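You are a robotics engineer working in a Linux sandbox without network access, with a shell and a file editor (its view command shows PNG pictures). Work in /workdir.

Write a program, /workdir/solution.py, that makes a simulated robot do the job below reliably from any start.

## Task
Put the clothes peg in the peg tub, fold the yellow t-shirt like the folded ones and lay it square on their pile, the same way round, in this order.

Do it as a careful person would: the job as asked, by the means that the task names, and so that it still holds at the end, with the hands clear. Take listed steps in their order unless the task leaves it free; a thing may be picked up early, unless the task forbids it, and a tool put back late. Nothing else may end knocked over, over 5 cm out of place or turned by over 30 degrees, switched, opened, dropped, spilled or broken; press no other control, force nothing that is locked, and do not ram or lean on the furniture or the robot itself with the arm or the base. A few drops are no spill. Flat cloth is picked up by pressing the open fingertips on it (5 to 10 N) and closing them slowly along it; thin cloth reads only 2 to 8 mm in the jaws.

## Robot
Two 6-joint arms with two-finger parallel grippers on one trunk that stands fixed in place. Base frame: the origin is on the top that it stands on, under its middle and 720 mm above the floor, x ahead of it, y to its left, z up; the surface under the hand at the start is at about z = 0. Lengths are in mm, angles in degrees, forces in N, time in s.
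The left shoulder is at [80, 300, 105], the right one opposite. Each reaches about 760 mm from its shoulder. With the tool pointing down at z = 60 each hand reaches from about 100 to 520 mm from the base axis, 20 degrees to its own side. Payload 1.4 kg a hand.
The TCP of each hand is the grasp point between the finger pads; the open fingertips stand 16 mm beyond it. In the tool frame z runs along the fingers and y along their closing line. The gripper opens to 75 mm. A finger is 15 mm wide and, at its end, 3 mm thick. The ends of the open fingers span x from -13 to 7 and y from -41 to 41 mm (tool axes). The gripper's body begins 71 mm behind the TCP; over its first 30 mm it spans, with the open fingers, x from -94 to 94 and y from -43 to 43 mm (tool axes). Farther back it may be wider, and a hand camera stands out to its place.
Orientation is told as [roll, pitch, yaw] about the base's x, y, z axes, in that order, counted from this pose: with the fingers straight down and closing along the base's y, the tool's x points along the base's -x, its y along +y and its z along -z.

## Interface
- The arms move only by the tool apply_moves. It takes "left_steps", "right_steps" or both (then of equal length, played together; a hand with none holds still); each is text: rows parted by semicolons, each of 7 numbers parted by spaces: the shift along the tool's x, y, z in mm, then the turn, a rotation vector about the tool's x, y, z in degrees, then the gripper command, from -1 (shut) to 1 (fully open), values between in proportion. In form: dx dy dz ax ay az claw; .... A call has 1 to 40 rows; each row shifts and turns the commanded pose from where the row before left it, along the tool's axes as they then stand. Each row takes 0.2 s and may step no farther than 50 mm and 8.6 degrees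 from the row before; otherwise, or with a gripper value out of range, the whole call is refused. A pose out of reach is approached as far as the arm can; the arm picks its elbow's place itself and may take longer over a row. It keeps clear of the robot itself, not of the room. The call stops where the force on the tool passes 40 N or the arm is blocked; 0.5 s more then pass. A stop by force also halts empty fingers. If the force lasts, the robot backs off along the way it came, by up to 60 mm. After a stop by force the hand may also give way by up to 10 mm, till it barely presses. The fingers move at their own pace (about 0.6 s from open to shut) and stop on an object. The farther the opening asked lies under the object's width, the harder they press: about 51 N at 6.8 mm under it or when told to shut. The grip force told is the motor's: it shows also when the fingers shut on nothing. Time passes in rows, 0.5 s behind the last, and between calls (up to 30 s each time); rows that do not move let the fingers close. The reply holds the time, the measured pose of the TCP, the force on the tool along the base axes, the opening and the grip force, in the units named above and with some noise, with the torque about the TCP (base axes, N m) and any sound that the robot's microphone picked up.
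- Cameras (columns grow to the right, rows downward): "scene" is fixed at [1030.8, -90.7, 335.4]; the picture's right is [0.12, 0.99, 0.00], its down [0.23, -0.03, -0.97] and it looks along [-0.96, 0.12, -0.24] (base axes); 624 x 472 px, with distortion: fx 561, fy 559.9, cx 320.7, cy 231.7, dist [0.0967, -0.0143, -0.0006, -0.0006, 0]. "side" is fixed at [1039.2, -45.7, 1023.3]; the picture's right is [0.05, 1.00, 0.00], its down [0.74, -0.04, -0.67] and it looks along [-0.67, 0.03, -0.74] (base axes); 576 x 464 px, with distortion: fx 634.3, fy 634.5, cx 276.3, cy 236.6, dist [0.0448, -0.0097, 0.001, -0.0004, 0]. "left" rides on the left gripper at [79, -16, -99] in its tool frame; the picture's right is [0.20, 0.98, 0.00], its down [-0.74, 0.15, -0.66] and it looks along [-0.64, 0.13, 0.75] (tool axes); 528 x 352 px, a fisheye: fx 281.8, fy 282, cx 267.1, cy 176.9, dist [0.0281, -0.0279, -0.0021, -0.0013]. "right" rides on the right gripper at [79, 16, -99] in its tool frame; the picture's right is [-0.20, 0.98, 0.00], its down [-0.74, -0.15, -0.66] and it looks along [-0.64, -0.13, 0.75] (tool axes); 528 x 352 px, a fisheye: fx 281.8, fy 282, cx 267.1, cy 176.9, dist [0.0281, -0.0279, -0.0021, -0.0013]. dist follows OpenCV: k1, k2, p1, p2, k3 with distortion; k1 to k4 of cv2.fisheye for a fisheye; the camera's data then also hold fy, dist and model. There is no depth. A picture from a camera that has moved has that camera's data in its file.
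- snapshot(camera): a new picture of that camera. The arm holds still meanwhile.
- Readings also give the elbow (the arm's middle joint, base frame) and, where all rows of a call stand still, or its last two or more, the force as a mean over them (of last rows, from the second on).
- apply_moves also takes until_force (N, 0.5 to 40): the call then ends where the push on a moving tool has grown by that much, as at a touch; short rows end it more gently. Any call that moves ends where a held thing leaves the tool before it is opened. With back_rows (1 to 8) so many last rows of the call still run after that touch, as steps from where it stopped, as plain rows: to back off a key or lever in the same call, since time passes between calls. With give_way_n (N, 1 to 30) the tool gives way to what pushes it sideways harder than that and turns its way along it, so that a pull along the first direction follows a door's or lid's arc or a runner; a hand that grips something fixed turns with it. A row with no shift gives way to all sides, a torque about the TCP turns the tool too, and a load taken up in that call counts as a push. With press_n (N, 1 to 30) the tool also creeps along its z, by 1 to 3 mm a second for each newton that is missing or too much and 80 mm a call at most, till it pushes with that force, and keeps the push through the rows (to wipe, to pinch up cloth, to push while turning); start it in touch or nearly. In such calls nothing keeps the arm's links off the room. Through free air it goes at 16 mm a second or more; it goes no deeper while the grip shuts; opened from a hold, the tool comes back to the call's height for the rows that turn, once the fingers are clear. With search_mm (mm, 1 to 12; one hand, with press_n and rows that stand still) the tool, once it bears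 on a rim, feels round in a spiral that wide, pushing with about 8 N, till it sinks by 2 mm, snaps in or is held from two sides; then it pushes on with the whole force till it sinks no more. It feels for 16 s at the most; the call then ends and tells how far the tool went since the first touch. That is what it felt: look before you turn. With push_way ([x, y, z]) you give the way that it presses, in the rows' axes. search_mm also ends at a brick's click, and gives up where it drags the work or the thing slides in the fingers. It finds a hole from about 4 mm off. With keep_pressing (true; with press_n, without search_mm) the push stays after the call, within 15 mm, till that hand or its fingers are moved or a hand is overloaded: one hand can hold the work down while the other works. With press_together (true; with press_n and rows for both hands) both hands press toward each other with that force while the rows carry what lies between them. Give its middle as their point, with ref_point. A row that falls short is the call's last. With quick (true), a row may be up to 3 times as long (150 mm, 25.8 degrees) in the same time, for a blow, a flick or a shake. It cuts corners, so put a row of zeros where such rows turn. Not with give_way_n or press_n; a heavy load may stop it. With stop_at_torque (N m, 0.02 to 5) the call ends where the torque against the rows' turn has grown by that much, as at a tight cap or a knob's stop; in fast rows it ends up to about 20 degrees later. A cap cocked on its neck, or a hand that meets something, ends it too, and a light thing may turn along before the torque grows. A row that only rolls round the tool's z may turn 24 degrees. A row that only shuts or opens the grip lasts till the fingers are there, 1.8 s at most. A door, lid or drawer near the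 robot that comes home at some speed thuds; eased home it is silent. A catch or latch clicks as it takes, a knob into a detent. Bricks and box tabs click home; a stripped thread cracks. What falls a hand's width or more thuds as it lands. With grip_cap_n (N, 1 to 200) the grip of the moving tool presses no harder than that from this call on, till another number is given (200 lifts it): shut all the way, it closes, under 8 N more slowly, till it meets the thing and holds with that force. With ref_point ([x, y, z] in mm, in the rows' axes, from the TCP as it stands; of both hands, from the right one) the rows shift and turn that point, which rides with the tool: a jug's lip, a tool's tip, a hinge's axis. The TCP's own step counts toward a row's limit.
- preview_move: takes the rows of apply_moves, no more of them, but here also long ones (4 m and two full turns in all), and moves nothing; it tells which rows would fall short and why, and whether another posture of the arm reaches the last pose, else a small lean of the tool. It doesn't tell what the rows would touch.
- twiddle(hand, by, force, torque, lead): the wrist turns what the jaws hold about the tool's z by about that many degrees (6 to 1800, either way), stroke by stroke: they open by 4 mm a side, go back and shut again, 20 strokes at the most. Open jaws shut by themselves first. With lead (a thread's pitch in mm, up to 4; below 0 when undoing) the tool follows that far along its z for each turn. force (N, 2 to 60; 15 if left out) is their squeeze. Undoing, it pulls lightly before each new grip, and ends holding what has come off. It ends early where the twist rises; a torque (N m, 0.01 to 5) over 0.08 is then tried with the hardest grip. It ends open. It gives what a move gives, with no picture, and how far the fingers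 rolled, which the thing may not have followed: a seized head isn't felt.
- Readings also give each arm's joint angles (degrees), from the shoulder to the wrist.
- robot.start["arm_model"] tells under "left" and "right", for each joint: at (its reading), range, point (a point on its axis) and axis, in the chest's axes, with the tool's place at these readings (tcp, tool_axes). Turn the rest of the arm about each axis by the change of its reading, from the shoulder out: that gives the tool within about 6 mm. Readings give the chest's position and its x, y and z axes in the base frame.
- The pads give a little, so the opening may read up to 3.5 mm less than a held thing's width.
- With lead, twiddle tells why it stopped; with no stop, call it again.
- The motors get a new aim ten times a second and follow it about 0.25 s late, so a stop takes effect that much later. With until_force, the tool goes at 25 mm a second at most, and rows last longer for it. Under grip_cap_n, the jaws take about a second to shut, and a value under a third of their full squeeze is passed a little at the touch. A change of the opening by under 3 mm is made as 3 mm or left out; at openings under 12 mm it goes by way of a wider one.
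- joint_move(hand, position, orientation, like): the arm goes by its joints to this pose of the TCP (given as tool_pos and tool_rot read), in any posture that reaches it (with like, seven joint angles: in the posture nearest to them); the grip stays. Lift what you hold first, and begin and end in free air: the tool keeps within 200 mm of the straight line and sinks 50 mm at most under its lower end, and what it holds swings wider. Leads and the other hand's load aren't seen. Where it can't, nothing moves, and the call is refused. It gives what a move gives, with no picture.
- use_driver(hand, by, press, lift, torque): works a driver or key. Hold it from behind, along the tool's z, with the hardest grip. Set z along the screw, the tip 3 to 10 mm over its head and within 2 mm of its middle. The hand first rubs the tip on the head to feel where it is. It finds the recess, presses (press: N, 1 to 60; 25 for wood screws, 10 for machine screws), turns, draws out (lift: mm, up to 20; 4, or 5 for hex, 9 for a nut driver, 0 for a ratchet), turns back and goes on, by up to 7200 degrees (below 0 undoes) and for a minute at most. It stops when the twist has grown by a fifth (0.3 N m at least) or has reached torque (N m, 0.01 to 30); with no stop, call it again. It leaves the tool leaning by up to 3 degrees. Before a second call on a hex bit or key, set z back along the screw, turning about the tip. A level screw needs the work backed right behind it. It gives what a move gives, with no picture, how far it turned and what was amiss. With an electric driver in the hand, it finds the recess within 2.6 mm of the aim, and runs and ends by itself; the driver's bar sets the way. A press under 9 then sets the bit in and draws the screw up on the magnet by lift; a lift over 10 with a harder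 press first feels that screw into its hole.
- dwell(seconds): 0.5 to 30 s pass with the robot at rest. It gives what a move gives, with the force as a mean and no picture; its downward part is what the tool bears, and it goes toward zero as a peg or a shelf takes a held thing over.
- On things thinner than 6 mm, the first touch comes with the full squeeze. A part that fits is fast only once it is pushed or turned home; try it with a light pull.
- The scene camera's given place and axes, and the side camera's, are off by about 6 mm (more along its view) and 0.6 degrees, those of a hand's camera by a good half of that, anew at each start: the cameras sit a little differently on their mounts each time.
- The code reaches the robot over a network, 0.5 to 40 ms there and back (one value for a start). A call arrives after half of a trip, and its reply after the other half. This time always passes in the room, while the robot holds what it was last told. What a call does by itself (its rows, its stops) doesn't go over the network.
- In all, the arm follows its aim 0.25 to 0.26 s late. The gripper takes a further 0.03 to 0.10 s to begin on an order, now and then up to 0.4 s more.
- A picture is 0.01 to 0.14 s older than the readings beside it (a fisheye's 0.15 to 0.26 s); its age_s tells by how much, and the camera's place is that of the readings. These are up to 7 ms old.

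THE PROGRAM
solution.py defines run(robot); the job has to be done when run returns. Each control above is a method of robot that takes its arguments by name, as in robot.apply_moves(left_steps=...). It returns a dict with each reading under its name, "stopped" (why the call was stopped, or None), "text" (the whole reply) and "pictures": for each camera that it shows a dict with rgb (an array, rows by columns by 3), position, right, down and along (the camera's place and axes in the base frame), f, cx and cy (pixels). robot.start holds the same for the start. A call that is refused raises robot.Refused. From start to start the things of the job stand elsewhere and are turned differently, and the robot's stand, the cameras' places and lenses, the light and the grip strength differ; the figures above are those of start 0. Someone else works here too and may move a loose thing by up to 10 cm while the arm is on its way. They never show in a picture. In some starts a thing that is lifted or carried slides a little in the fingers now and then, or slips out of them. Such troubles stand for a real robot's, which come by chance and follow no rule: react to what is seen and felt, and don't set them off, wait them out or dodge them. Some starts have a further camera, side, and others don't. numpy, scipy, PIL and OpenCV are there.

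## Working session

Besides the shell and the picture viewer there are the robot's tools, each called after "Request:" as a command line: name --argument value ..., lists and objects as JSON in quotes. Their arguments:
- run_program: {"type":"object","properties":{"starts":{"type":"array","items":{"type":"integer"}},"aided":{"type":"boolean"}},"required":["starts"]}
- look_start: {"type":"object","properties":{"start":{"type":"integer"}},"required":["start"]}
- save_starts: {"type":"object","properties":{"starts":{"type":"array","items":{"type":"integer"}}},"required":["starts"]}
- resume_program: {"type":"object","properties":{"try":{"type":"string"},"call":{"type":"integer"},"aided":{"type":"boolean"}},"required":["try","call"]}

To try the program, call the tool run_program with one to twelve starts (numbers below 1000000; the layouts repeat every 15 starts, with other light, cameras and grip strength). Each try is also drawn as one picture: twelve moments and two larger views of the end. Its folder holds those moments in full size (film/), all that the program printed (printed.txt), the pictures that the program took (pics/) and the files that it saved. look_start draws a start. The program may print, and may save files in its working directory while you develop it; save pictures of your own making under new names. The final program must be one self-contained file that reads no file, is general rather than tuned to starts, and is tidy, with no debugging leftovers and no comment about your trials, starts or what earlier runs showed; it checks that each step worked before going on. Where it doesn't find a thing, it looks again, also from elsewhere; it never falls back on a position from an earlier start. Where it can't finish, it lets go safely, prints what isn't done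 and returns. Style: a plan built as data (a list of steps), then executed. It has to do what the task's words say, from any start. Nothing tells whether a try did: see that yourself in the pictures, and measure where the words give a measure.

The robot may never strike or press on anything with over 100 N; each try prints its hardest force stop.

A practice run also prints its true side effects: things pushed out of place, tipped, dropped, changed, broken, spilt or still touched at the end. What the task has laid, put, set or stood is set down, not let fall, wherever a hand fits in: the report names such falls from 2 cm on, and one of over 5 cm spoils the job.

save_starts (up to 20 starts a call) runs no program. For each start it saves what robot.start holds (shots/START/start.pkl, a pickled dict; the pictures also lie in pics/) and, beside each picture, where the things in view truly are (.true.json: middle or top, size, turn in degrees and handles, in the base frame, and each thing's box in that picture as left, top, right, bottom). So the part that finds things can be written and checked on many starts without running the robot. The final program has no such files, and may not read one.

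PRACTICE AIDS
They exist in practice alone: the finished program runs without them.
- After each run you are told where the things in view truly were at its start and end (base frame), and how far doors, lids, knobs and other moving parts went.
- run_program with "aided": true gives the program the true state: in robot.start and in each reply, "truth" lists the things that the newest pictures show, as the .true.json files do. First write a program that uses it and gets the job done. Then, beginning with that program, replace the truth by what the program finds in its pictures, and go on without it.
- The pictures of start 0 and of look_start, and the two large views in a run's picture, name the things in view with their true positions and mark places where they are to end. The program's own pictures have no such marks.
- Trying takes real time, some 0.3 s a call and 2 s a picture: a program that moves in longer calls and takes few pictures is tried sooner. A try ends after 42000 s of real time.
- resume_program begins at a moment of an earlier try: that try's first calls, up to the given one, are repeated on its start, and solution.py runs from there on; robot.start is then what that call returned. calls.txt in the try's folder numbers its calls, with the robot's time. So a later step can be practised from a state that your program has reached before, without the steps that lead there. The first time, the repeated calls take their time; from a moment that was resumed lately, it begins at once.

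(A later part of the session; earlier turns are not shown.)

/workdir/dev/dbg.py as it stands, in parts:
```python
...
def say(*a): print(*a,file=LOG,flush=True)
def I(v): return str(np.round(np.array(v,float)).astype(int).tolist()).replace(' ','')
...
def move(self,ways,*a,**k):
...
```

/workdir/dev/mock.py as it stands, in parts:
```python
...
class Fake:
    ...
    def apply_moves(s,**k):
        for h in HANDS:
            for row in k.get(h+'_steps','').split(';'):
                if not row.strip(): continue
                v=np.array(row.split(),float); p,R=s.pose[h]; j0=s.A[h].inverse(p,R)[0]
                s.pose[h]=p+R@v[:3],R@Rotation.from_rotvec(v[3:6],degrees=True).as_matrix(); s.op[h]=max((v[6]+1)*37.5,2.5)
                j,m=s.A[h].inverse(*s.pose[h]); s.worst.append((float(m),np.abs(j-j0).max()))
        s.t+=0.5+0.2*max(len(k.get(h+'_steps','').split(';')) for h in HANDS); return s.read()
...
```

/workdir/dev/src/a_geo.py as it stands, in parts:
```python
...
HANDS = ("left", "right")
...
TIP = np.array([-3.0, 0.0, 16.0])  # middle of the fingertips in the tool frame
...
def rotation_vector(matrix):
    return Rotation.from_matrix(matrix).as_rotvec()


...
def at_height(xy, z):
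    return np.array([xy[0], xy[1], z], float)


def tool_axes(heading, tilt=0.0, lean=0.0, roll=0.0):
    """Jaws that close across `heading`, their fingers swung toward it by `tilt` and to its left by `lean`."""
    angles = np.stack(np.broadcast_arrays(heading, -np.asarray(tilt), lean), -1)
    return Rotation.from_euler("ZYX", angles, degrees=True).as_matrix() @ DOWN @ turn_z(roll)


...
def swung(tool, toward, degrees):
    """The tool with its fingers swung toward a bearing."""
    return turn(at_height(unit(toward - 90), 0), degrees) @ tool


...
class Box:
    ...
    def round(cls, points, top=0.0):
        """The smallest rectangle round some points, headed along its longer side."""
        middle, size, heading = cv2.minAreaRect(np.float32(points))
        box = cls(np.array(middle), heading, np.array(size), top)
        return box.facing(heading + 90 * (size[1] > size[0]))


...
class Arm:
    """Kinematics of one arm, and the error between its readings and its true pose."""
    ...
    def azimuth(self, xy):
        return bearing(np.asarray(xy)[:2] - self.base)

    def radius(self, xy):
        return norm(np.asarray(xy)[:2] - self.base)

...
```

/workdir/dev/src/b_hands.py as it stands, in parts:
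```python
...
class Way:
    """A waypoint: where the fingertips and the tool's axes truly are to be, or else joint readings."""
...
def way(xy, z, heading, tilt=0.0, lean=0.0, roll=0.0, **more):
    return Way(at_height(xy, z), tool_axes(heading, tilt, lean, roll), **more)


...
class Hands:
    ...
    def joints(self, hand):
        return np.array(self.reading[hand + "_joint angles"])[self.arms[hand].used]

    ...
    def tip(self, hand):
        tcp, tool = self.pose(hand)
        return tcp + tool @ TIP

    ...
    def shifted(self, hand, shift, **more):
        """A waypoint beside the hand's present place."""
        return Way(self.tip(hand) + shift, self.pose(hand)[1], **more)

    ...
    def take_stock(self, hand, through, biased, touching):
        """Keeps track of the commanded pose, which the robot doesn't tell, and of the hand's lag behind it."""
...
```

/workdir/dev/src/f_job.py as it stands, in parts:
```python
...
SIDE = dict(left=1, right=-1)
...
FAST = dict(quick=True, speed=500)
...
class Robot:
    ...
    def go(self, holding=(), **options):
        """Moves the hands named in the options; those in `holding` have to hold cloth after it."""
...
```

View /workdir/view/a.png

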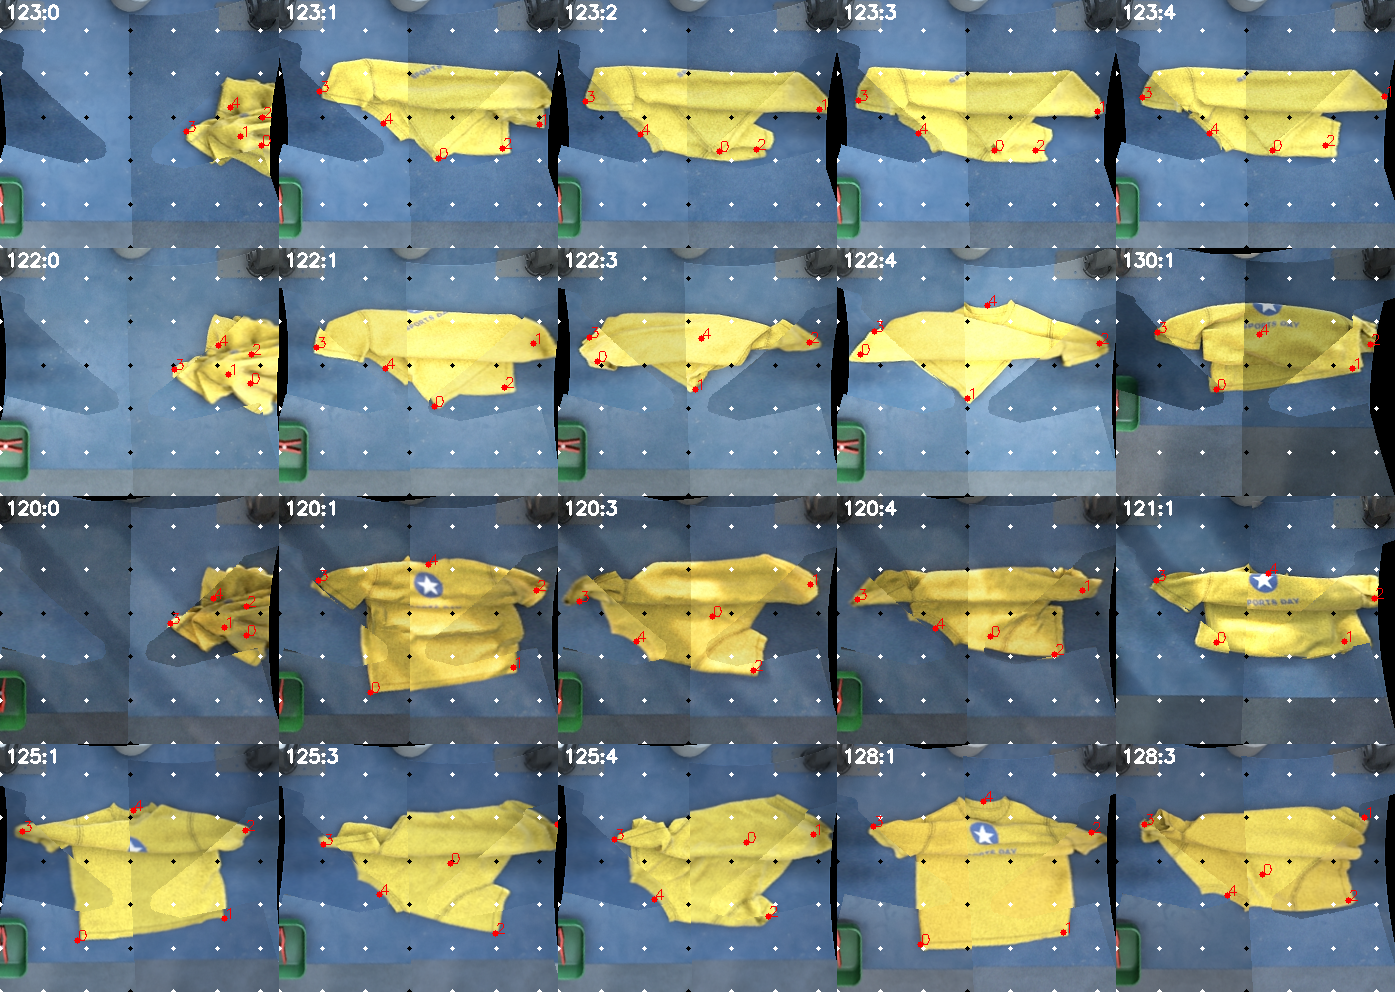

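```bash
cd /workdir; cat dev/src/e_shirt.py; sed -n 1,210p dev/src/b_hands.py
```

```text
# ---------------------------------------------------------------- seeing the shirt

# Half of a t-shirt's outline: from the collar's top toward the hem, and out from the middle line.
PATTERN = np.array([[20, 0], [15, 33], [0, 54], [37, 161], [113, 272], [196, 210], [175, 170], [483, 174], [483, 0]], float)
EDGES = ("neck", "neck", "shoulder", "sleeve", "cuff", "armpit", "side", "hem")
TELLING = dict(neck=1.5, shoulder=1.0, sleeve=0.8, cuff=0.6, armpit=0.6, side=0.2, hem=0.15)
LENGTH, HALF_WIDTH = PATTERN[-2]
TOP_EDGE = 296.0  # along the shoulder, from the collar's middle to a sleeve's tip
BADGE = 140.0  # from the collar's top to the badge on the chest


def pattern_points():
    """Points along the outline, their outward normals, the edges that they lie on and their sides."""
    rows = []
    for start, end, edge in zip(PATTERN, PATTERN[1:], EDGES):
        count = int(np.ceil(norm(end - start) / 12))
        for share in (np.arange(count) + 0.5) / count:
            rows += [((start + share * (end - start)) * [1, side], unit(bearing(end - start) + 90) * [1, side], edge, side)
                     for side in (1, -1)]
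    return [np.array(column) for column in zip(*rows)]


POINTS, NORMALS, EDGE_OF, SIDE_OF = pattern_points()
WEIGHTS = np.array([TELLING[edge] for edge in EDGE_OF]) / sum(TELLING[edge] for edge in EDGE_OF)
OUTLINE = np.r_[PATTERN, PATTERN[-2:0:-1] * [1, -1]]


class Cloth:
    """The shirt's silhouette on the table."""

    def __init__(self, pictures, table, pile, z=3.0):
        shown, self.bare = coloured(pictures, YELLOW, z, beside=pile)
        near = np.abs(table.local(GRID)[..., 1]) < table.size[1] / 2
        found = patches(cv2.morphologyEx(np.uint8(shown & near), cv2.MORPH_OPEN, disc(3)), 8000)
        if not found:
            raise Trouble("the t-shirt isn't to be seen")
        self.mask = found[0]
        prints = patches(cv2.morphologyEx(np.uint8(self.mask & self.bare), cv2.MORPH_CLOSE, disc(6)), 1200)
        self.badge = GRID[prints[0]].mean(0) if prints else None
        self.face = -1 if prints else 1  # 1 where the back is up
        self.depth = ndimage.gaussian_filter(
            CELL * (ndimage.distance_transform_edt(self.mask) - ndimage.distance_transform_edt(~self.mask)), 1.0)
        self.slope = np.gradient(ndimage.gaussian_filter(self.depth, 2.5), CELL)
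        cells = max(cv2.findContours(np.uint8(self.mask), cv2.RETR_EXTERNAL, cv2.CHAIN_APPROX_NONE)[0], key=len)[:, 0, ::-1]
        self.rim = cells * CELL + CORNER

    def inward(self, xy):
        slope = np.stack([sample(part, xy) for part in self.slope], -1)
        return slope / (np.linalg.norm(slope, axis=-1, keepdims=True) + 1e-9)

    def nearest(self, xy):
        return self.rim[np.linalg.norm(self.rim - xy, axis=1).argmin()]

    def around(self, xy, radius):
        """The middle of the cloth within a radius."""
        points = GRID[self.mask]
        return points[np.linalg.norm(points - xy, axis=1) < radius].mean(0)

    def outermost(self, toward, slack=12.0):
        """The corner, or the middle of the edge, that lies farthest toward a bearing."""
        reach = self.rim @ unit(toward)
        near = np.linalg.norm(self.rim - self.rim[reach.argmax()], axis=1) < 110
        chosen = self.rim[near & (reach > reach.max() - slack)]
        return chosen[np.abs((chosen - chosen.mean(0)) @ unit(toward + 90)).argmin()]

    def tips(self):
        """The points where the silhouette sticks out."""
        filling = sample(ndimage.gaussian_filter(np.float32(self.mask), 22 / CELL), self.rim)
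        return self.rim[(filling == ndimage.minimum_filter1d(filling, 31, mode="wrap")) & (filling < 0.4)]

    def crossing(self, start, toward, reach=400):
        """Where a line from a point on the cloth leaves it."""
        line = start + np.r_[0:reach:1.0][:, None] * unit(toward)
        return line[np.argmax(np.r_[sample(self.depth, line)[:-1] < 0, True])]

    def top_edge(self):
        """The rim on the robot's side, from its right end to its left end, in steps of a millimetre."""
        ring = ndimage.gaussian_filter1d(self.rim, 2, axis=0, mode="wrap")
        ring = np.roll(ring, -(ring @ unit(-112)).argmax(), 0)
        last = max((ring @ unit(100)).argmax(), 1)
        edge = min(ring[:last + 1], np.r_[ring[:1], ring[:last - 1:-1]], key=lambda part: part[:, 0].mean())
        along = np.r_[0, np.cumsum(np.linalg.norm(np.diff(edge, axis=0), axis=1))]
        return np.stack([np.interp(np.r_[0:along[-1]], along, column) for column in edge.T], -1)

    def rectangle(self, heading):
        """The rectangle that most of the rim follows."""
        rough = Box.round(self.rim).facing(heading)
        fit = optimize.least_squares(lambda p: Box(p[:2], p[2], p[3:]).outside(self.rim),
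                                     np.r_[rough.middle, rough.heading, rough.size], loss="soft_l1", f_scale=4).x
        return Box(fit[:2], fit[2], fit[3:])

    def hem(self):
        """A straight edge as long as the hem, with square corners: a frame at its middle, headed into the cloth."""
        found = []
        for first, second in permutations(self.tips(), 2):
            width = norm(second - first)
            hem = Box((first + second) / 2, wrap(bearing(second - first) - 90), np.array([0, width]))
            edge = np.r_[hem.point(0, np.linspace(-0.5, 0.5, 12) * width), hem.point(np.r_[20:90:15], width / 2),
                         hem.point(np.r_[20:90:15], -width / 2)]
            off = np.abs(sample(self.depth, edge)).mean()
            if 280 < width < 385 and off < 14 and sample(self.depth, hem.point(50, 0)) > 25 and abs(unit(hem.heading)[0]) > 0.5:
                found.append((off, hem))
        return min(found, key=lambda item: item[0])[1] if found else None

    def agreement(self, poses, slack=8.0):
        """For poses (x, y, heading) of the pattern, how well each of its points lies on the silhouette's edge."""
        cos, sin = unit(poses[..., 2:])
        turned = [np.stack([v[:, 0] * cos - v[:, 1] * sin, v[:, 0] * sin + v[:, 1] * cos], -1) for v in (POINTS, NORMALS)]
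        points = turned[0] + poses[..., None, :2]
        facing = np.maximum(-(self.inward(points) * turned[1]).sum(-1), 0)
        return facing ** 2 / (1 + (sample(self.depth, points) / slack) ** 2)

    def merit(self, poses, slack=8.0):
        """How well poses of the pattern fit the silhouette and, if it shows, the badge on the chest."""
        merit = self.agreement(poses, slack) @ WEIGHTS
        if self.badge is not None:
            off = np.linalg.norm(poses[..., :2] + BADGE * np.moveaxis(unit(poses[..., 2]), 0, -1) - self.badge, axis=-1)
            merit = merit - 0.3 * np.clip(off / 40 - 1, 0, 1)
        return merit

    def lie(self):
        """The pattern's best pose, as a frame at the collar's top headed to the hem, and how well it fits."""
        rim = self.rim[::5]
        outward = np.degrees(np.arctan2(*-self.inward(rim).T[::-1]))
        poses = []
        for index in np.flatnonzero(np.isin(EDGE_OF, ("shoulder", "sleeve"))).reshape(-1, 2)[2::5].ravel():
            heading = outward - bearing(NORMALS[index])
            poses.append(np.c_[rim - norm(POINTS[index]) * unit(heading + bearing(POINTS[index])).T, heading])
        poses = np.concatenate(poses)
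        found = []
        for pose in poses[np.argsort(-self.merit(poses, 14))[:12]]:
            fit = optimize.minimize(lambda p: -self.merit(p), pose, method="Nelder-Mead", options=dict(
                initial_simplex=pose + np.r_[np.zeros((1, 3)), np.diag([8, 8, 3])], xatol=0.3, fatol=0.002))
            frame = Box(fit.x[:2], wrap(fit.x[2]), np.zeros(2))
            inside = cv2.dilate(np.uint8(filled(frame.point(*OUTLINE.T))), disc(15)) > 0
            found.append((frame, -fit.fun - 0.5 * np.mean(~inside[self.mask])))
        return max(found, key=lambda item: item[1])

    def matched(self, frame, edges, side=None, slack=10.0):
        """How well some edges of the pattern lie on the silhouette's edge, from 0 to 1."""
        chosen = np.isin(EDGE_OF, edges) & (side is None or SIDE_OF == side)
        return self.agreement(np.r_[frame.middle, frame.heading], slack)[chosen].mean()


@dataclass
class Way:
    """A waypoint: where the fingertips and the tool's axes truly are to be, or else joint readings."""
    tip: object = None
    tool: object = None
    opening: float = None
    joints: object = None
    press: float = 0.0  # N, downward
    rows: int = 1


def way(xy, z, heading, tilt=0.0, lean=0.0, roll=0.0, **more):
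    return Way(at_height(xy, z), tool_axes(heading, tilt, lean, roll), **more)


def split_rows(rows, parts):
    """The same motion, with each row cut into so many equal parts."""
    return np.array([np.r_[Rotation.from_rotvec(-row[3:] * k / n, degrees=True).apply(row[:3]), row[3:]] / n
                     for row, n in zip(rows, parts) for k in range(n)])


class Hands:
    """Moves both hands through waypoints and takes pictures with their cameras."""

    def __init__(self, robot):
        self.robot = robot
        self.reading = dict(robot.start)
        chest = np.array(robot.start["chest position"])
        self.arms = {h: Arm(robot.start["arm_model"][h], chest) for h in HANDS}
        self.command = {h: self.read(h) for h in HANDS}
        self.settled = {h: 1 for h in HANDS}
        self.mounts = {h: self.mount(h, Picture(robot.start["pictures"][h])) for h in HANDS}
        self.lag = {h: np.zeros(6) for h in HANDS}
        self.aperture = {h: OPEN for h in HANDS}

    def read(self, hand):
        angles = Rotation.from_euler("xyz", self.reading[hand + "_tool_rot"], degrees=True)
        return np.array(self.reading[hand + "_tool_pos"], float), angles.as_matrix() @ DOWN

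    def mount(self, hand, picture):
        """The camera's place and axes in the tool frame."""
        tcp, tool = self.read(hand)
        return (picture.position - tcp) @ tool, picture.axes @ tool

    def joints(self, hand):
        return np.array(self.reading[hand + "_joint angles"])[self.arms[hand].used]

    def pose(self, hand):
        return self.arms[hand].true_pose(*self.read(hand))

    def tip(self, hand):
        tcp, tool = self.pose(hand)
        return tcp + tool @ TIP

    def heading(self, hand):
        """The heading of the closing line, counted from the arm's azimuth so as not to wrap."""
        tcp, tool = self.pose(hand)
        azimuth = self.arms[hand].azimuth(tcp)
        return azimuth + wrap(bearing(tool[:, 1]) - 90 - azimuth)

    def opening(self, hand):
        return self.reading[hand + "_opening"]

    def shifted(self, hand, shift, **more):
        """A waypoint beside the hand's present place."""
        return Way(self.tip(hand) + shift, self.pose(hand)[1], **more)

    def aloft(self, hand, xy, z, heading, **more):
        """A waypoint with the fingers swung outward as far as suits the height."""
        swing = np.interp(z, [40, 220, 400, 480, 600], [0, 28, 62, 80, 95])
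        return Way(at_height(xy, z), swung(tool_axes(heading), self.arms[hand].azimuth(xy), swing), **more)

    def target(self, hand, way, fine):
        """The pose to command for a waypoint."""
        arm = self.arms[hand]
        if way.joints is not None:
            return arm.forward(way.joints)[:2]
        tip, tool = way.tip, way.tool
        tcp, leaned = arm.within_reach(tip - tool @ TIP, tool)
        tcp, tool = arm.read_pose(tcp + (tool - leaned) @ TIP, leaned)
        extra = self.lag[hand] * fine
        if way.press:
            joints = arm.inverse(tcp, tool)[0]
            give = arm.yielding(joints, tip, [0, 0, -way.press])
            extra = extra + np.r_[give[:3] + np.cross(give[3:], tcp - tip), give[3:]]
        return arm.within_reach(tcp + extra[:3], Rotation.from_rotvec(extra[3:]).as_matrix() @ tool)

    def stretch(self, hand, start, end, way, count):
        """The rows that lead from one pose to the next."""
        arm = self.arms[hand]
        first, last = arm.inverse(*start)[0], arm.inverse(*end)[0]
        poses = [arm.blend(start, end, share) if way.joints is None else arm.forward(first + (last - first) * share)
                 for share in np.arange(1, count) / count]
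        poses = [start, *poses, end]
        return np.array([np.r_[a[1].T @ (b[0] - a[0]), np.degrees(rotation_vector(a[1].T @ b[1]))]
                         for a, b in zip(poses, poses[1:])])

    def move(self, ways, speed=230.0, rest=0, fine=False, touching=False, **options):
        """Plays the waypoints of one or both hands together; tells whether they got through.

        With `fine` the hands also make up for the lag that their last free move left."""
        for _ in range(4):
            rows, marks = self.rows(ways, speed, fine, options.get("quick"))
            for hand in ways:
                rows[hand] += [[0.0] * 6 + [self.aperture[hand]]] * rest
            ended = self.play(rows, options)
            for hand in ways:
                self.take_stock(hand, ended is None, fine or touching, touching)
            if ended is None:
                return True
            done = int(np.searchsorted(marks, ended, "right"))
            if self.reading["stopped"] or done == len(marks):
                return not self.reading["stopped"]
            ways = {hand: listed[done:] for hand, listed in ways.items()}
        return False

    def rows(self, ways, speed, fine, quick):
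        """Each hand's rows for the waypoints, and the number of the row that ends each waypoint."""
        limits = (148.0, 25.5) if quick else (49.5, 8.5)
        rows, counts = {h: [] for h in ways}, []
        for together in zip(*ways.values()):
            ends, count = {}, max(way.rows for way in together)
            for hand, way in zip(ways, together):
                ends[hand] = self.command[hand]
                if way.tip is not None or way.joints is not None:
                    ends[hand] = self.target(hand, way, fine)
                count = max(count, int(np.ceil(norm(ends[hand][0] - self.command[hand][0]) / (speed * 0.2))))
            for _ in range(3):
                steps = {h: self.stretch(h, self.command[h], ends[h], way, count) for h, way in zip(ways, together)}
                excess = np.max([np.linalg.norm(s.reshape(-1, 2, 3), axis=2) / limits for s in steps.values()], (0, 2))
                if excess.max() <= 1:
                    break
                count = max(count + 1, int(np.ceil(excess.sum())))
            steps = {h: split_rows(s, np.maximum(np.int32(np.ceil(excess)), 1)) for h, s in steps.items()}
            count = max(map(len, steps.values()))
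            counts.append(count)
            for hand, way in zip(ways, together):
                before = self.aperture[hand]
                self.aperture[hand] = before if way.opening is None else way.opening
                openings = np.linspace(before, self.aperture[hand], count + 1)[1:]
                rows[hand] += np.c_[steps[hand], openings if way.rows > 1 else [openings[-1]] * count].tolist()
                self.command[hand] = ends[hand]
        return rows, np.cumsum(counts)

    def play(self, rows, options):
        """Sends the rows; gives the number of the row that ended them early, if one did."""
        for first in range(0, max(map(len, rows.values())), 40):
            steps = {hand + "_steps": "; ".join(
                " ".join(f"{v:.3f}" for v in [*row[:6], -1 if row[6] < 11 else 2 * row[6] / OPEN - 1])
                for row in listed[first:first + 40]) for hand, listed in rows.items()}
            self.reading = self.robot.apply_moves(**steps, **options)
            short = re.search(r"out of reach.*?rows? (\d+)", self.reading["text"])
            if short or self.reading["stopped"]:
                return first + (int(short[1]) if short else 0)
        return None

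    def take_stock(self, hand, through, biased, touching):
        """Keeps track of the commanded pose, which the robot doesn't tell, and of the hand's lag behind it."""
        tcp, tool = self.read(hand)
        if not through:
            self.command[hand], self.settled[hand], self.lag[hand] = (tcp, tool), 1, np.zeros(6)
            return
        command_tcp, command_tool = self.command[hand]
        lag = np.r_[command_tcp - tcp, rotation_vector(command_tool @ tool.T)]
        if not biased:
            self.settled[hand] += 1
            drift = lag / self.settled[hand]
            self.command[hand] = command_tcp - drift[:3], Rotation.from_rotvec(-drift[3:]).as_matrix() @ command_tool
            lag = lag - drift
        if not touching:
            self.lag[hand] = lag

    def vantage(self, hand, spot, height, table, offset=(0.0, 0.0)):
        """Joint readings that put the camera over a spot, with the spot clear of the fingers in its picture."""
        arm, (position, axes) = self.arms[hand], self.mounts[hand]
        eye = at_height(spot[:2] + np.asarray(offset), spot[2] + height)
        gaze = (spot - eye) / norm(spot - eye)
        aim = [0, -0.3, 1] if self.opening(hand) > 50 else [-0.55, -0.25, 1]
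        tool = Rotation.align_vectors([gaze], [aim @ axes])[0]
        tools = (Rotation.from_rotvec(np.radians(np.r_[0:360:6])[:, None] * gaze) * tool).as_matrix()
        tcps = eye - tools @ position
        joints, margin = arm.inverse(tcps, tools)
        wrists = tcps - tools @ arm.hand
        to_wall = np.min([table.size[1] / 2 - table.local(points)[:, 1] for points in (tcps, wrists)], 0)
        cost = np.abs(joints - self.joints(hand)).max(1) + 50 * np.maximum(MARGIN + 5 - margin, 0) + 5 * np.maximum(150 - to_wall, 0)
        best = cost.argmin()
        return arm.inverse(*arm.within_reach(tcps[best], tools[best]))[0]

    def picture(self, hand):
        """A picture of a hand's camera, with the camera where it truly is."""
        picture = Picture(self.robot.snapshot(camera=hand)["pictures"][hand])
        picture.joints, picture.hand = self.joints(hand), hand
        picture.correct(self.arms[hand].error(picture.joints, picture.position, camera=True))
        picture.free = clear_of_fingers(picture, *self.pose(hand), self.opening(hand))
        return picture


def clear_of_fingers(picture, tcp, tool, opening):
    """The pixels that the camera's own gripper doesn't hide."""
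    finger = np.array([[8, 0, 16], [-13, 0, 16], [8, 4, 16], [-13, 4, 16], [9, 22, -66], [-30, -4, -58], [-30, 22, -66]])
    parts = [(finger + [0, opening / 2, 0]) * [1, side, 1] for side in (1, -1)]
    hidden = np.zeros(picture.rgb.shape[:2], np.uint8)
    for part in parts:
        pixels = picture.project(tcp + part @ tool.T)
        cv2.fillConvexPoly(hidden, cv2.convexHull(np.int32(pixels[pixels[:, 0] > -50])), 1)
    height, width = hidden.shape
    hidden[int(0.83 * height):, int(0.15 * width):int(0.85 * width)] = 1
    return cv2.dilate(hidden, cv2.getStructuringElement(cv2.MORPH_ELLIPSE, (17, 17))) == 0
```

```bash
cd /workdir; ls dev/old/src3; sed -n '/^def lay_by_ends/,$p' dev/old/src3/g_spread.py; cat dev/mk.py; cat > dev/x0.py <<'E'
def probe(job):
    H=job.hands
    job.go(**{h:[H.shifted(h,[0,0,100]),way((200,s*170),110,-s*135,opening=10)] for h,s in SIDE.items()},**FAST)
    def ok(ws):
        st={}
        for h,w in ws.items():
            p0,R0=H.command[h]; tcp=w.tip-w.tool@TIP
            row=np.r_[R0.T@(tcp-p0),np.degrees(rotation_vector(R0.T@w.tool)),-1]
            st[h+'_steps']=' '.join(f'{v:.2f}' for v in row)
        t=H.robot.preview_move(**st)['text']
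        if not SEEN.get(t[:25]): SEEN[t[:25]]=1; say(t[:300])
        return 'O' if 'other arm' in t else '#' if 'meet' in t else '-' if 'short' in t and 'no row' not in t.lower() else '.'
    def W(h,x,y,hd,sw,tl):
        s=SIDE[h]; xy=(x,s*y)
        return Way(at_height(xy,12),swung(swung(tool_axes(-s*hd),H.arms[h].azimuth(xy),-sw),180,tl))
    for y in 150,165:
      for x in 70,90,110,130:
        say(x,y,round(H.arms['left'].radius((x,y))))
        for sw,tl in (0,0),(8,0),(16,0),(0,20),(8,20),(0,40):
            say('  swing',sw,'tilt',tl,''.join(ok({h:W(h,x,y,hd,sw,tl) for h in HANDS}) for hd in range(110,191,20)))
SEEN={}
E
python3 dev/mk.py x0.py "probe"
```

```text
a_geo.py
b_hands.py
c_calib.py
d_vision.py
e_shirt.py
f_job.py
g_spread.py
h_fold.py
i_pile.py
def lay_by_ends(job, cloth, corner):
    """Takes the shirt by two ends that lie far apart, and lays it down as suits them."""
    if job.hands.arms["left"].radius(corner) > 470:
        cloth, corner = fetch_corner(job, cloth, corner)
    job.go(right=[Way(joints=ASIDE)], **FAST)
    take_up(job, left=corner_nip(job, "left", cloth, corner))
    for holder, taker in HANDS, HANDS[::-1]:
        if holder == "right":
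            job.go(left=[Way(opening=OPEN), Way(), Way(joints=ASIDE)], **FAST)
        take_far_end(job, holder, taker)
        span = stretch(job, 350, clear_line(job), 420, 0, 30, 26)
        if span > 460:
            break
    if span > 555:
        return lay_shoulders_first(job)
    draw_on(job, clear_line(job), span, 370, front(job) - 40, (0, 0), 185)
    return "body"


def lay_by_diagonal(job, cloth, corner):
    """Takes the shirt by the left sleeve and by the right corner of its hem."""
    near = cloth.rim[cloth.rim[:, 0] < corner[0] - 90]
    sleeve = near[(near @ unit(75)).argmax()]
    take_up(job, left=corner_nip(job, "left", cloth, sleeve), right=corner_nip(job, "right", cloth, corner))
    return lay_shoulders_first(job)


def lay_shoulders_first(job):
    """Held from a sleeve to the far corner of the hem, the shirt is laid down away from the robot."""
    hands, y, room = job.hands, clear_line(job), min(front(job) - 340, 205)

    def pair(*places):
        return tuple(hands.aloft(hand, (x, y + off), z, 0) for hand, (x, off, z) in zip(HANDS, places))

    job.go_both([pair((320, 205, 300), (340, -265, 430)), pair((290, 220, 340), (310, -285, 520)),
                 pair((258, 205, 290), (282, -270, 465))], holding=HANDS, rest=2, **BRISK)
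    job.go_both([pair((250, 205, 250), (285, -270, 425)), pair((275, 210, 185), (285 + 0.25 * room, -262, 360)),
                 pair((280 + 0.25 * room, 225, 100), (285 + 0.6 * room, -240, 275)),
                 pair((325 + 0.3 * room, 240, 22), (285 + room, -185, 170))], holding=HANDS, quick=True, speed=220)
    job.go(left=[Way(opening=40), hands.shifted("left", [20, 10, 100]), Way()],
           right=[Way(), hands.aloft("right", (285 + 0.8 * room, y - 120), 70, 0), Way(opening=40)], **BRISK)
    job.let_go(["right"], opening=40)
    return "shoulders"


def lay_by_shoulders(job, cloth, frame, reach=187):
    """Taken up beside the shoulder seams, the shirt is laid with its collar toward the robot."""
    edge, nips = cloth.top_edge(), {}
    fitted = np.linalg.norm(edge - frame.point(*PATTERN[0]), axis=1).argmin()
    collar = int(np.median([fitted, len(edge) / 2 + 8, TOP_EDGE]))
    collar = fitted if abs(fitted - collar) < 30 else collar
    for hand, side in SIDE.items():
        before, point, after = edge[np.clip(collar + side * reach + np.array([-30, 0, 30]), 0, len(edge) - 1)]
        inward = wrap(bearing(after - before) - 90)
        nips[hand] = Nip(point, inward, inward - side * 90)
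    take_up(job, **nips)
    span = stretch(job, min(555, front(job) + 20), job.middle, 470, 95, 15, 15)
    draw_on(job, job.middle, span, LENGTH - 69, None, (95, 128), 125)
    return "all"


def table_end(job, frame):
    """How far the table reaches down the shirt."""
    return (front(job, frame.middle[1]) - frame.middle[0]) / unit(frame.heading)[0]


def flat_frame(job, cloth, frame):
    """The shirt's frame, if it lies spread on its chest, straight before the robot."""
    if cloth.face < 0 or abs(frame.heading) > 15 or min(cloth.matched(frame, ["shoulder"], side, 16) for side in (1, -1)) < 0.4:
        return None
    downs = np.linspace(235, min(LENGTH - 45, table_end(job, frame) - 25), 6)
    sides = np.array([[cloth.crossing(frame.point(down, 0), frame.heading + turned) for down in downs] for turned in (90, -90)])
    frame = replace(frame, heading=bearing(sides.mean((0, 1)) - frame.middle))
    down, out = frame.local(cloth.rim).T
    sleeves = min((side * out[down < 230]).max() for side in (1, -1))
    if (np.abs(np.abs(frame.local(sides)[..., 1]) - HALF_WIDTH + 4).max() < 18 and sleeves > 205
            and abs(frame.heading) < 8 and abs(frame.middle[1] - job.middle) < 40):
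        return frame
    return None


def spread_shirt(job):
    """Each lay frees the parts of the shirt by which the next one takes it."""
    freed = [None]
    for attempt in range(14):
        cloth = job.cloth()
        frame, fit = cloth.lie()
        job.shirt = flat_frame(job, cloth, frame) if freed[-1] == "all" else None
        if job.shirt:
            return
        hem = cloth.hem()
        worse = min(cloth.matched(frame, ["shoulder"], side, 14) for side in (1, -1))
        shoulders = fit > 0.33 and abs(frame.heading) < 50 and (freed[-1] == "shoulders" or worse > 0.5)
        chest_up = fit > 0.33 and cloth.face < 0 and freed[-1] != "body"
        try:
            if chest_up:
                freed.append(lay_by_ends(job, cloth, cloth.outermost(-90, 1)))
            elif shoulders and freed[-2:] != ["all", "all"]:
                freed.append(lay_by_shoulders(job, cloth, frame))
            elif freed[-1] != "shoulders" and hem and abs(hem.heading) > 120:
                freed.append(lay_by_diagonal(job, cloth, hem.point(0, hem.size[1] / 2)))
            elif freed[-1] == "all":
                freed.append(lay_by_diagonal(job, cloth, cloth.outermost(-35, 1)))
            else:
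                freed.append(lay_by_ends(job, cloth, cloth.outermost(-90 if attempt % 3 == 0 else 60, 1)))
        except Trouble as trouble:
            freed.append(None)
            job.recover(trouble)
    raise Trouble("the t-shirt couldn't be spread out")
# usage: mk.py exp.py[,more.py] "step1 step2 ..." [run_dir_name step_name]
import sys,glob,base64,zlib
src=''.join(open(f).read() for f in sorted(glob.glob('/workdir/dev/src/*.py')))
src+=open('/workdir/dev/dbg.py').read()+open('/workdir/dev/harness.py').read()
for f in sys.argv[1].split(','): src+=open('/workdir/dev/'+f).read()
if len(sys.argv)>3:
    f=sorted(glob.glob(f'/workdir/runs/{sys.argv[3]}/state_*_{sys.argv[4]}.pkl'))[-1]
    src+=f"\nRESUME={base64.b64encode(zlib.compress(open(f,'rb').read())).decode()!r}\n"
    print('resume',sys.argv[3],'call',int(f.split('state_')[1].split('_')[0]))
src+=f"\ndef run(robot): play(robot,[{','.join(sys.argv[2].split())}])\n"
open('/workdir/solution.py','w').write(src)
compile(src,'s','exec')
```

Request:
run_program --starts '[0]' --aided true

```text
start 0: the program ran to its end; ended at 4 s after 241 calls; force stops 0; side effects: none; picture: runs/046_start0/film.png
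truly, at the start (base frame, mm): clothes peg middle [438.0, -93.0, 9.0], turned 17.0 degrees; tub top [285.0, -222.0, 4.0], turned 76.0 degrees; yellow t-shirt middle [300.0, 235.0, 26.0], its own corners (two of the hem, then the upper outer ends) [[351.0, 266.0, 6.0], [332.0, 216.0, 2.0], [285.0, 267.0, 1.0], [324.0, 91.0, 7.0]], the middle of its top edge [266.0, 191.0, 2.0], 21% lying open; peg tub middle [285.0, -222.0, 25.0], turned 76.0 degrees; price sign middle [363.0, -535.0, 48.0], turned 90.0 degrees; coin plate middle [415.0, -535.0, 38.0], turned 90.0 degrees; parts block middle [383.0, -535.0, 24.0], turned 90.0 degrees; centre rod middle [310.0, -535.0, 70.0], turned 90.0 degrees; chute plate middle [475.0, -535.0, 35.0], turned 90.0 degrees; dosing wheel middle [213.0, -535.0, 21.0], turned 90.0 degrees; folded yellow t-shirt middle [216.0, 572.0, 31.0], turned 102.0 degrees; folded yellow t-shirt middle [222.0, 584.0, 52.0], turned 101.0 degrees; folded yellow t-shirt middle [220.0, 579.0, 10.0], turned 99.0 degrees; coin box middle [392.0, -661.0, 51.0], turned 105.0 degrees; domed lid middle [248.0, -665.0, 24.0], turned 90.0 degrees
truly, at the end (base frame, mm): clothes peg middle [438.0, -93.0, 9.0], turned 17.0 degrees; tub top [285.0, -222.0, 4.0], turned 76.0 degrees; yellow t-shirt middle [300.0, 235.0, 26.0], its own corners (two of the hem, then the upper outer ends) [[351.0, 266.0, 6.0], [332.0, 216.0, 2.0], [285.0, 267.0, 1.0], [324.0, 91.0, 7.0]], the middle of its top edge [266.0, 191.0, 2.0], 21% lying open; peg tub middle [285.0, -222.0, 25.0], turned 76.0 degrees; dosing wheel middle [213.0, -535.0, 21.0], turned 90.0 degrees; centre rod middle [310.0, -535.0, 70.0], turned 90.0 degrees; price sign middle [363.0, -535.0, 48.0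], turned 90.0 degrees; folded yellow t-shirt middle [216.0, 572.0, 31.0], turned 102.0 degrees; folded yellow t-shirt middle [222.0, 584.0, 52.0], turned 101.0 degrees; folded yellow t-shirt middle [220.0, 579.0, 10.0], turned 99.0 degrees; parts block middle [383.0, -535.0, 24.0], turned 90.0 degrees; coin plate middle [415.0, -535.0, 38.0], turned 90.0 degrees
```

```bash
cd /workdir; grep -v "^\[" runs/046_start0/log.txt | cut -c1-300 | awk '/swing/{printf "%s | ", $0; next}{print ""; print}'
```

```text
== probe

70 150 150

left hand would fall short: row 1 (row 1: the arm would meet the robot's body; short by 19.0 mm and 3.0 degrees; no clear posture reaches the last pose from here; it does with the tool turned by [5.0, 14.0, 0.0] degrees about the base axes)

right hand would fall short: row 1 (row 1: the arm would me

every row is in reach
  swing 0 tilt 0 #.... |   swing 8 tilt 0 OO... |   swing 16 tilt 0 OOOO. |   swing 0 tilt 20 ..... |   swing 8 tilt 20 OO... |   swing 0 tilt 40 ....- | 
90 150 153

right hand would fall short: row 1 (row 1: the arm would meet the robot's body; short by 3.0 mm and 1.0 degrees; no clear posture reaches the last pose from here; it does with the tool turned by [-14.0, -5.0, 0.0] degrees about the base axes)
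  swing 0 tilt 0 #.... |   swing 8 tilt 0 OO... |   swing 16 tilt 0 O.OO. |   swing 0 tilt 20 ....- |   swing 8 tilt 20 OO..- |   swing 0 tilt 40 ...-- | 
110 150 158
  swing 0 tilt 0 ..... |   swing 8 tilt 0 O.... |   swing 16 tilt 0 O.OO. |   swing 0 tilt 20 ....- |   swing 8 tilt 20 OO..- |   swing 0 tilt 40 ...-- | 
130 150 165
  swing 0 tilt 0 ..... |   swing 8 tilt 0 OO... |   swing 16 tilt 0 OOOO. |   swing 0 tilt 20 ....- |   swing 8 tilt 20 O...- |   swing 0 tilt 40 ...-- | 
70 165 135
  swing 0 tilt 0 #.... |   swing 8 tilt 0 #.... |   swing 16 tilt 0 OOO.. |   swing 0 tilt 20 ..... |   swing 8 tilt 20 ..... |   swing 0 tilt 40 ...-- | 
90 165 138
  swing 0 tilt 0 #...# |   swing 8 tilt 0 ..... |   swing 16 tilt 0 OOO.. |   swing 0 tilt 20 ....- |   swing 8 tilt 20 ....- |   swing 0 tilt 40 ...-- | 
110 165 144
  swing 0 tilt 0 ..... |   swing 8 tilt 0 ..... |   swing 16 tilt 0 .OO.. |   swing 0 tilt 20 ....- |   swing 8 tilt 20 ....- |   swing 0 tilt 40 ...-- | 
130 165 152
  swing 0 tilt 0 ..... |   swing 8 tilt 0 ..... |   swing 16 tilt 0 OO... |   swing 0 tilt 20 ....- |   swing 8 tilt 20 ....- |   swing 0 tilt 40 ...-- | 
```

```bash
cd /workdir; grep -v "^\[" runs/044_start*/log.txt | cut -c1-200 | head -64; git -C /workdir log --oneline 2>/dev/null | head -3
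```

```text
== probe
(72, -140) 161 86
every row is in reach
right hand would fall short: row 1 (row 1: the arm would meet the robot's body; short by 9.0 mm and 2.0 degrees; no clear posture reaches the last pose from here; it does with the tool turned by [0.0,
  swing -20 ........##.##...
  swing -10 ................
  swing 0 ........##......
  swing 10 ####...####.####
  swing 20 #####.##########
(72, -160) 141 85
  swing -20 ................
  swing -10 ####....##..####
  swing 0 #####..#########
  swing 10 ################
  swing 20 ###############x
(72, -180) 121 84
  swing -20 ######..########
  swing -10 ################
  swing 0 ################
  swing 10 ################
  swing 20 xx###########xxx
(95, -165) 140 75
  swing -20 ...............#
  swing -10 .......##.....##
  swing 0 ####...#########
  swing 10 ####..##########
  swing 20 xx##############
(95, -185) 120 73
  swing -20 ####...#########
  swing -10 ####...#########
  swing 0 #####.##########
  swing 10 ################
  swing 20 xxx############x
(95, -205) 101 70
  swing -20 ################
  swing -10 ################
  swing 0 ################
  swing 10 xx##############
  swing 20 xxxxx########xxx
(124, -184) 133 61
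  swing -20 ...............x
  swing -10 ......###....##x
  swing 0 #.....#########x
  swing 10 ##...###########
  swing 20 xxx.############
(124, -215) 107 53
  swing -20 ......#########x
  swing -10 .....##########x
  swing 0 ##..###########x
  swing 10 xxx#############
  swing 20 xxxxxx#######xxx
```

```bash
cd /workdir; ls -d runs/044*; cat > dev/x0.py <<'E'
_inv=Arm.inverse
def probe(job):
    H=job.hands
    home=lambda op:{h:[way((200,s*160),110,-s*135,opening=op)] for h,s in SIDE.items()}
    job.go(**{h:[H.shifted(h,[0,0,100])] for h in HANDS},**FAST)
    def ok(ws,claw):
        st={}
        for h,w in ws.items():
            p0,R0=H.command[h]; tcp=w.tip-w.tool@TIP
            row=np.r_[R0.T@(tcp-p0),np.degrees(rotation_vector(R0.T@w.tool)),claw]
            st[h+'_steps']=' '.join(f'{v:.2f}' for v in row)
        t=H.robot.preview_move(**st)['text']
        return 'O' if 'other arm' in t else '#' if 'meet' in t else '-' if 'short' in t and 'no row' not in t.lower() else '.'
    def W(h,x,y,hd,z=12):
        s=SIDE[h]; return Way(at_height((x,s*y),z),tool_axes(-s*hd))
    for op,claw in (10,-1),(40,0):
        job.go(**home(op),**FAST)
        for hs in ['right'],HANDS:
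            for x,y in (72,160),(72,180),(95,185):
                say(op,hs,x,y,''.join(ok({h:W(h,x,y,hd) for h in hs},claw) for hd in range(90,196,15)))
    for x,y,hd in (90,160,150),(70,160,150),(70,170,150),(70,180,160),(60,150,170),(90,185,160):
        H.move(home(10),**FAST)
        n=16; st={}
        for h in HANDS:
            w=W(h,x,y,hd,16); p0,R0=H.command[h]; rv=rotation_vector(R0.T@w.tool); d=(w.tip-w.tool@TIP-p0)/n
            st[h+'_steps']='; '.join(' '.join(f'{v:.3f}' for v in [*(R0@Rotation.from_rotvec(rv*k/n).as_matrix()).T@d,*np.degrees(rv/n),-1]) for k in range(n))
        H.reading=H.robot.apply_moves(**st)
        for h in HANDS: H.take_stock(h,False,False,False)
        say('real',x,y,hd,H.reading['stopped'],I(H.tip('left')),I(H.tip('right')),I(H.joints('left')),H.reading['text'][:200] if 'reach' in H.reading['text'] else '')
E
python3 dev/mk.py x0.py "probe"
```

```text
runs/044_start15
```

Request:
run_program --starts '[0]'

```text
start 0: the program ran to its end; ended at 33 s after 111 calls; force stops 0; side effects: none; picture: runs/047_start0/film.png
truly, at the start (base frame, mm): clothes peg middle [438.0, -93.0, 9.0], turned 17.0 degrees; tub top [285.0, -222.0, 4.0], turned 76.0 degrees; yellow t-shirt middle [300.0, 235.0, 26.0], its own corners (two of the hem, then the upper outer ends) [[351.0, 266.0, 6.0], [332.0, 216.0, 2.0], [285.0, 267.0, 1.0], [324.0, 91.0, 7.0]], the middle of its top edge [266.0, 191.0, 2.0], 21% lying open; peg tub middle [285.0, -222.0, 25.0], turned 76.0 degrees; price sign middle [363.0, -535.0, 48.0], turned 90.0 degrees; coin plate middle [415.0, -535.0, 38.0], turned 90.0 degrees; parts block middle [383.0, -535.0, 24.0], turned 90.0 degrees; centre rod middle [310.0, -535.0, 70.0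], turned 90.0 degrees; chute plate middle [475.0, -535.0, 35.0], turned 90.0 degrees; dosing wheel middle [213.0, -535.0, 21.0], turned 90.0 degrees; folded yellow t-shirt middle [216.0, 572.0, 31.0], turned 102.0 degrees; folded yellow t-shirt middle [222.0, 584.0, 52.0], turned 101.0 degrees; folded yellow t-shirt middle [220.0, 579.0, 10.0], turned 99.0 degrees; coin box middle [392.0, -661.0, 51.0], turned 105.0 degrees; domed lid middle [248.0, -665.0, 24.0], turned 90.0 degrees
truly, at the end (base frame, mm): clothes peg middle [438.0, -93.0, 9.0], turned 17.0 degrees; tub top [285.0, -222.0, 4.0], turned 76.0 degrees; yellow t-shirt middle [300.0, 235.0, 26.0], its own corners (two of the hem, then the upper outer ends) [[351.0, 266.0, 6.0], [332.0, 216.0, 2.0], [285.0, 267.0, 1.0], [324.0, 91.0, 7.0]], the middle of its top edge [266.0, 191.0, 2.0], 21% lying open; peg tub middle [285.0, -222.0, 25.0], turned 76.0 degrees; dosing wheel middle [213.0, -535.0, 21.0], turned 90.0 degrees; folded yellow t-shirt middle [216.0, 572.0, 31.0], turned 102.0 degrees; folded yellow t-shirt middle [222.0, 584.0, 52.0], turned 101.0 degrees; folded yellow t-shirt middle [220.0, 579.0, 10.0], turned 99.0 degrees; centre rod middle [310.0, -535.0, 70.0], turned 90.0 degrees; price sign middle [363.0, -535.0, 48.0], turned 90.0 degrees
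```

```bash
cd /workdir; grep -v "^\[" runs/047_start0/log.txt | cut -c1-400
```

```text
== probe
10 ['right'] 72 160 ###.....
10 ['right'] 72 180 ########
10 ['right'] 95 185 ########
10 ('left', 'right') 72 160 ###.....
10 ('left', 'right') 72 180 ########
10 ('left', 'right') 95 185 ########
40 ['right'] 72 160 ########
40 ['right'] 72 180 ########
40 ['right'] 95 185 ########
40 ('left', 'right') 72 160 ########
40 ('left', 'right') 72 180 ########
40 ('left', 'right') 95 185 ########
real 90 160 150 None [91,163,16] [91,-162,17] [92,-23,144,59,90,-58] 
real 70 160 150 None [73,162,18] [72,-161,17] [98,-22,143,59,90,-52] 
real 70 170 150 None [73,170,17] [72,-172,15] [99,-24,144,60,90,-51] 
real 70 180 160 None [81,181,23] [80,-181,26] [98,-29,146,64,90,-60] clock: 23.4
left_tool_pos: [81.6, 179.9, 39.7]
left_tool_rot: [0.0, 0.1, -158.4]
left_ft_force: [1.6, -0.2, -0.2]
left_wrist_torque: [0.03, -0.01, -0.06]
left_opening: 0.0
left_finger_force: 39.0
left
real 60 150 170 None [63,153,17] [64,-152,18] [104,-22,143,59,90,-66] 
real 90 185 160 None [97,186,18] [96,-185,21] [91,-31,148,63,90,-68] clock: 32.9
left_tool_pos: [98.2, 184.9, 34.5]
left_tool_rot: [0.0, -0.1, -159.3]
left_ft_force: [-0.8, -3.8, 1.7]
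left_wrist_torque: [0.06, -0.05, 0.08]
left_opening: 0.0
left_finger_force: 39.2
left
```

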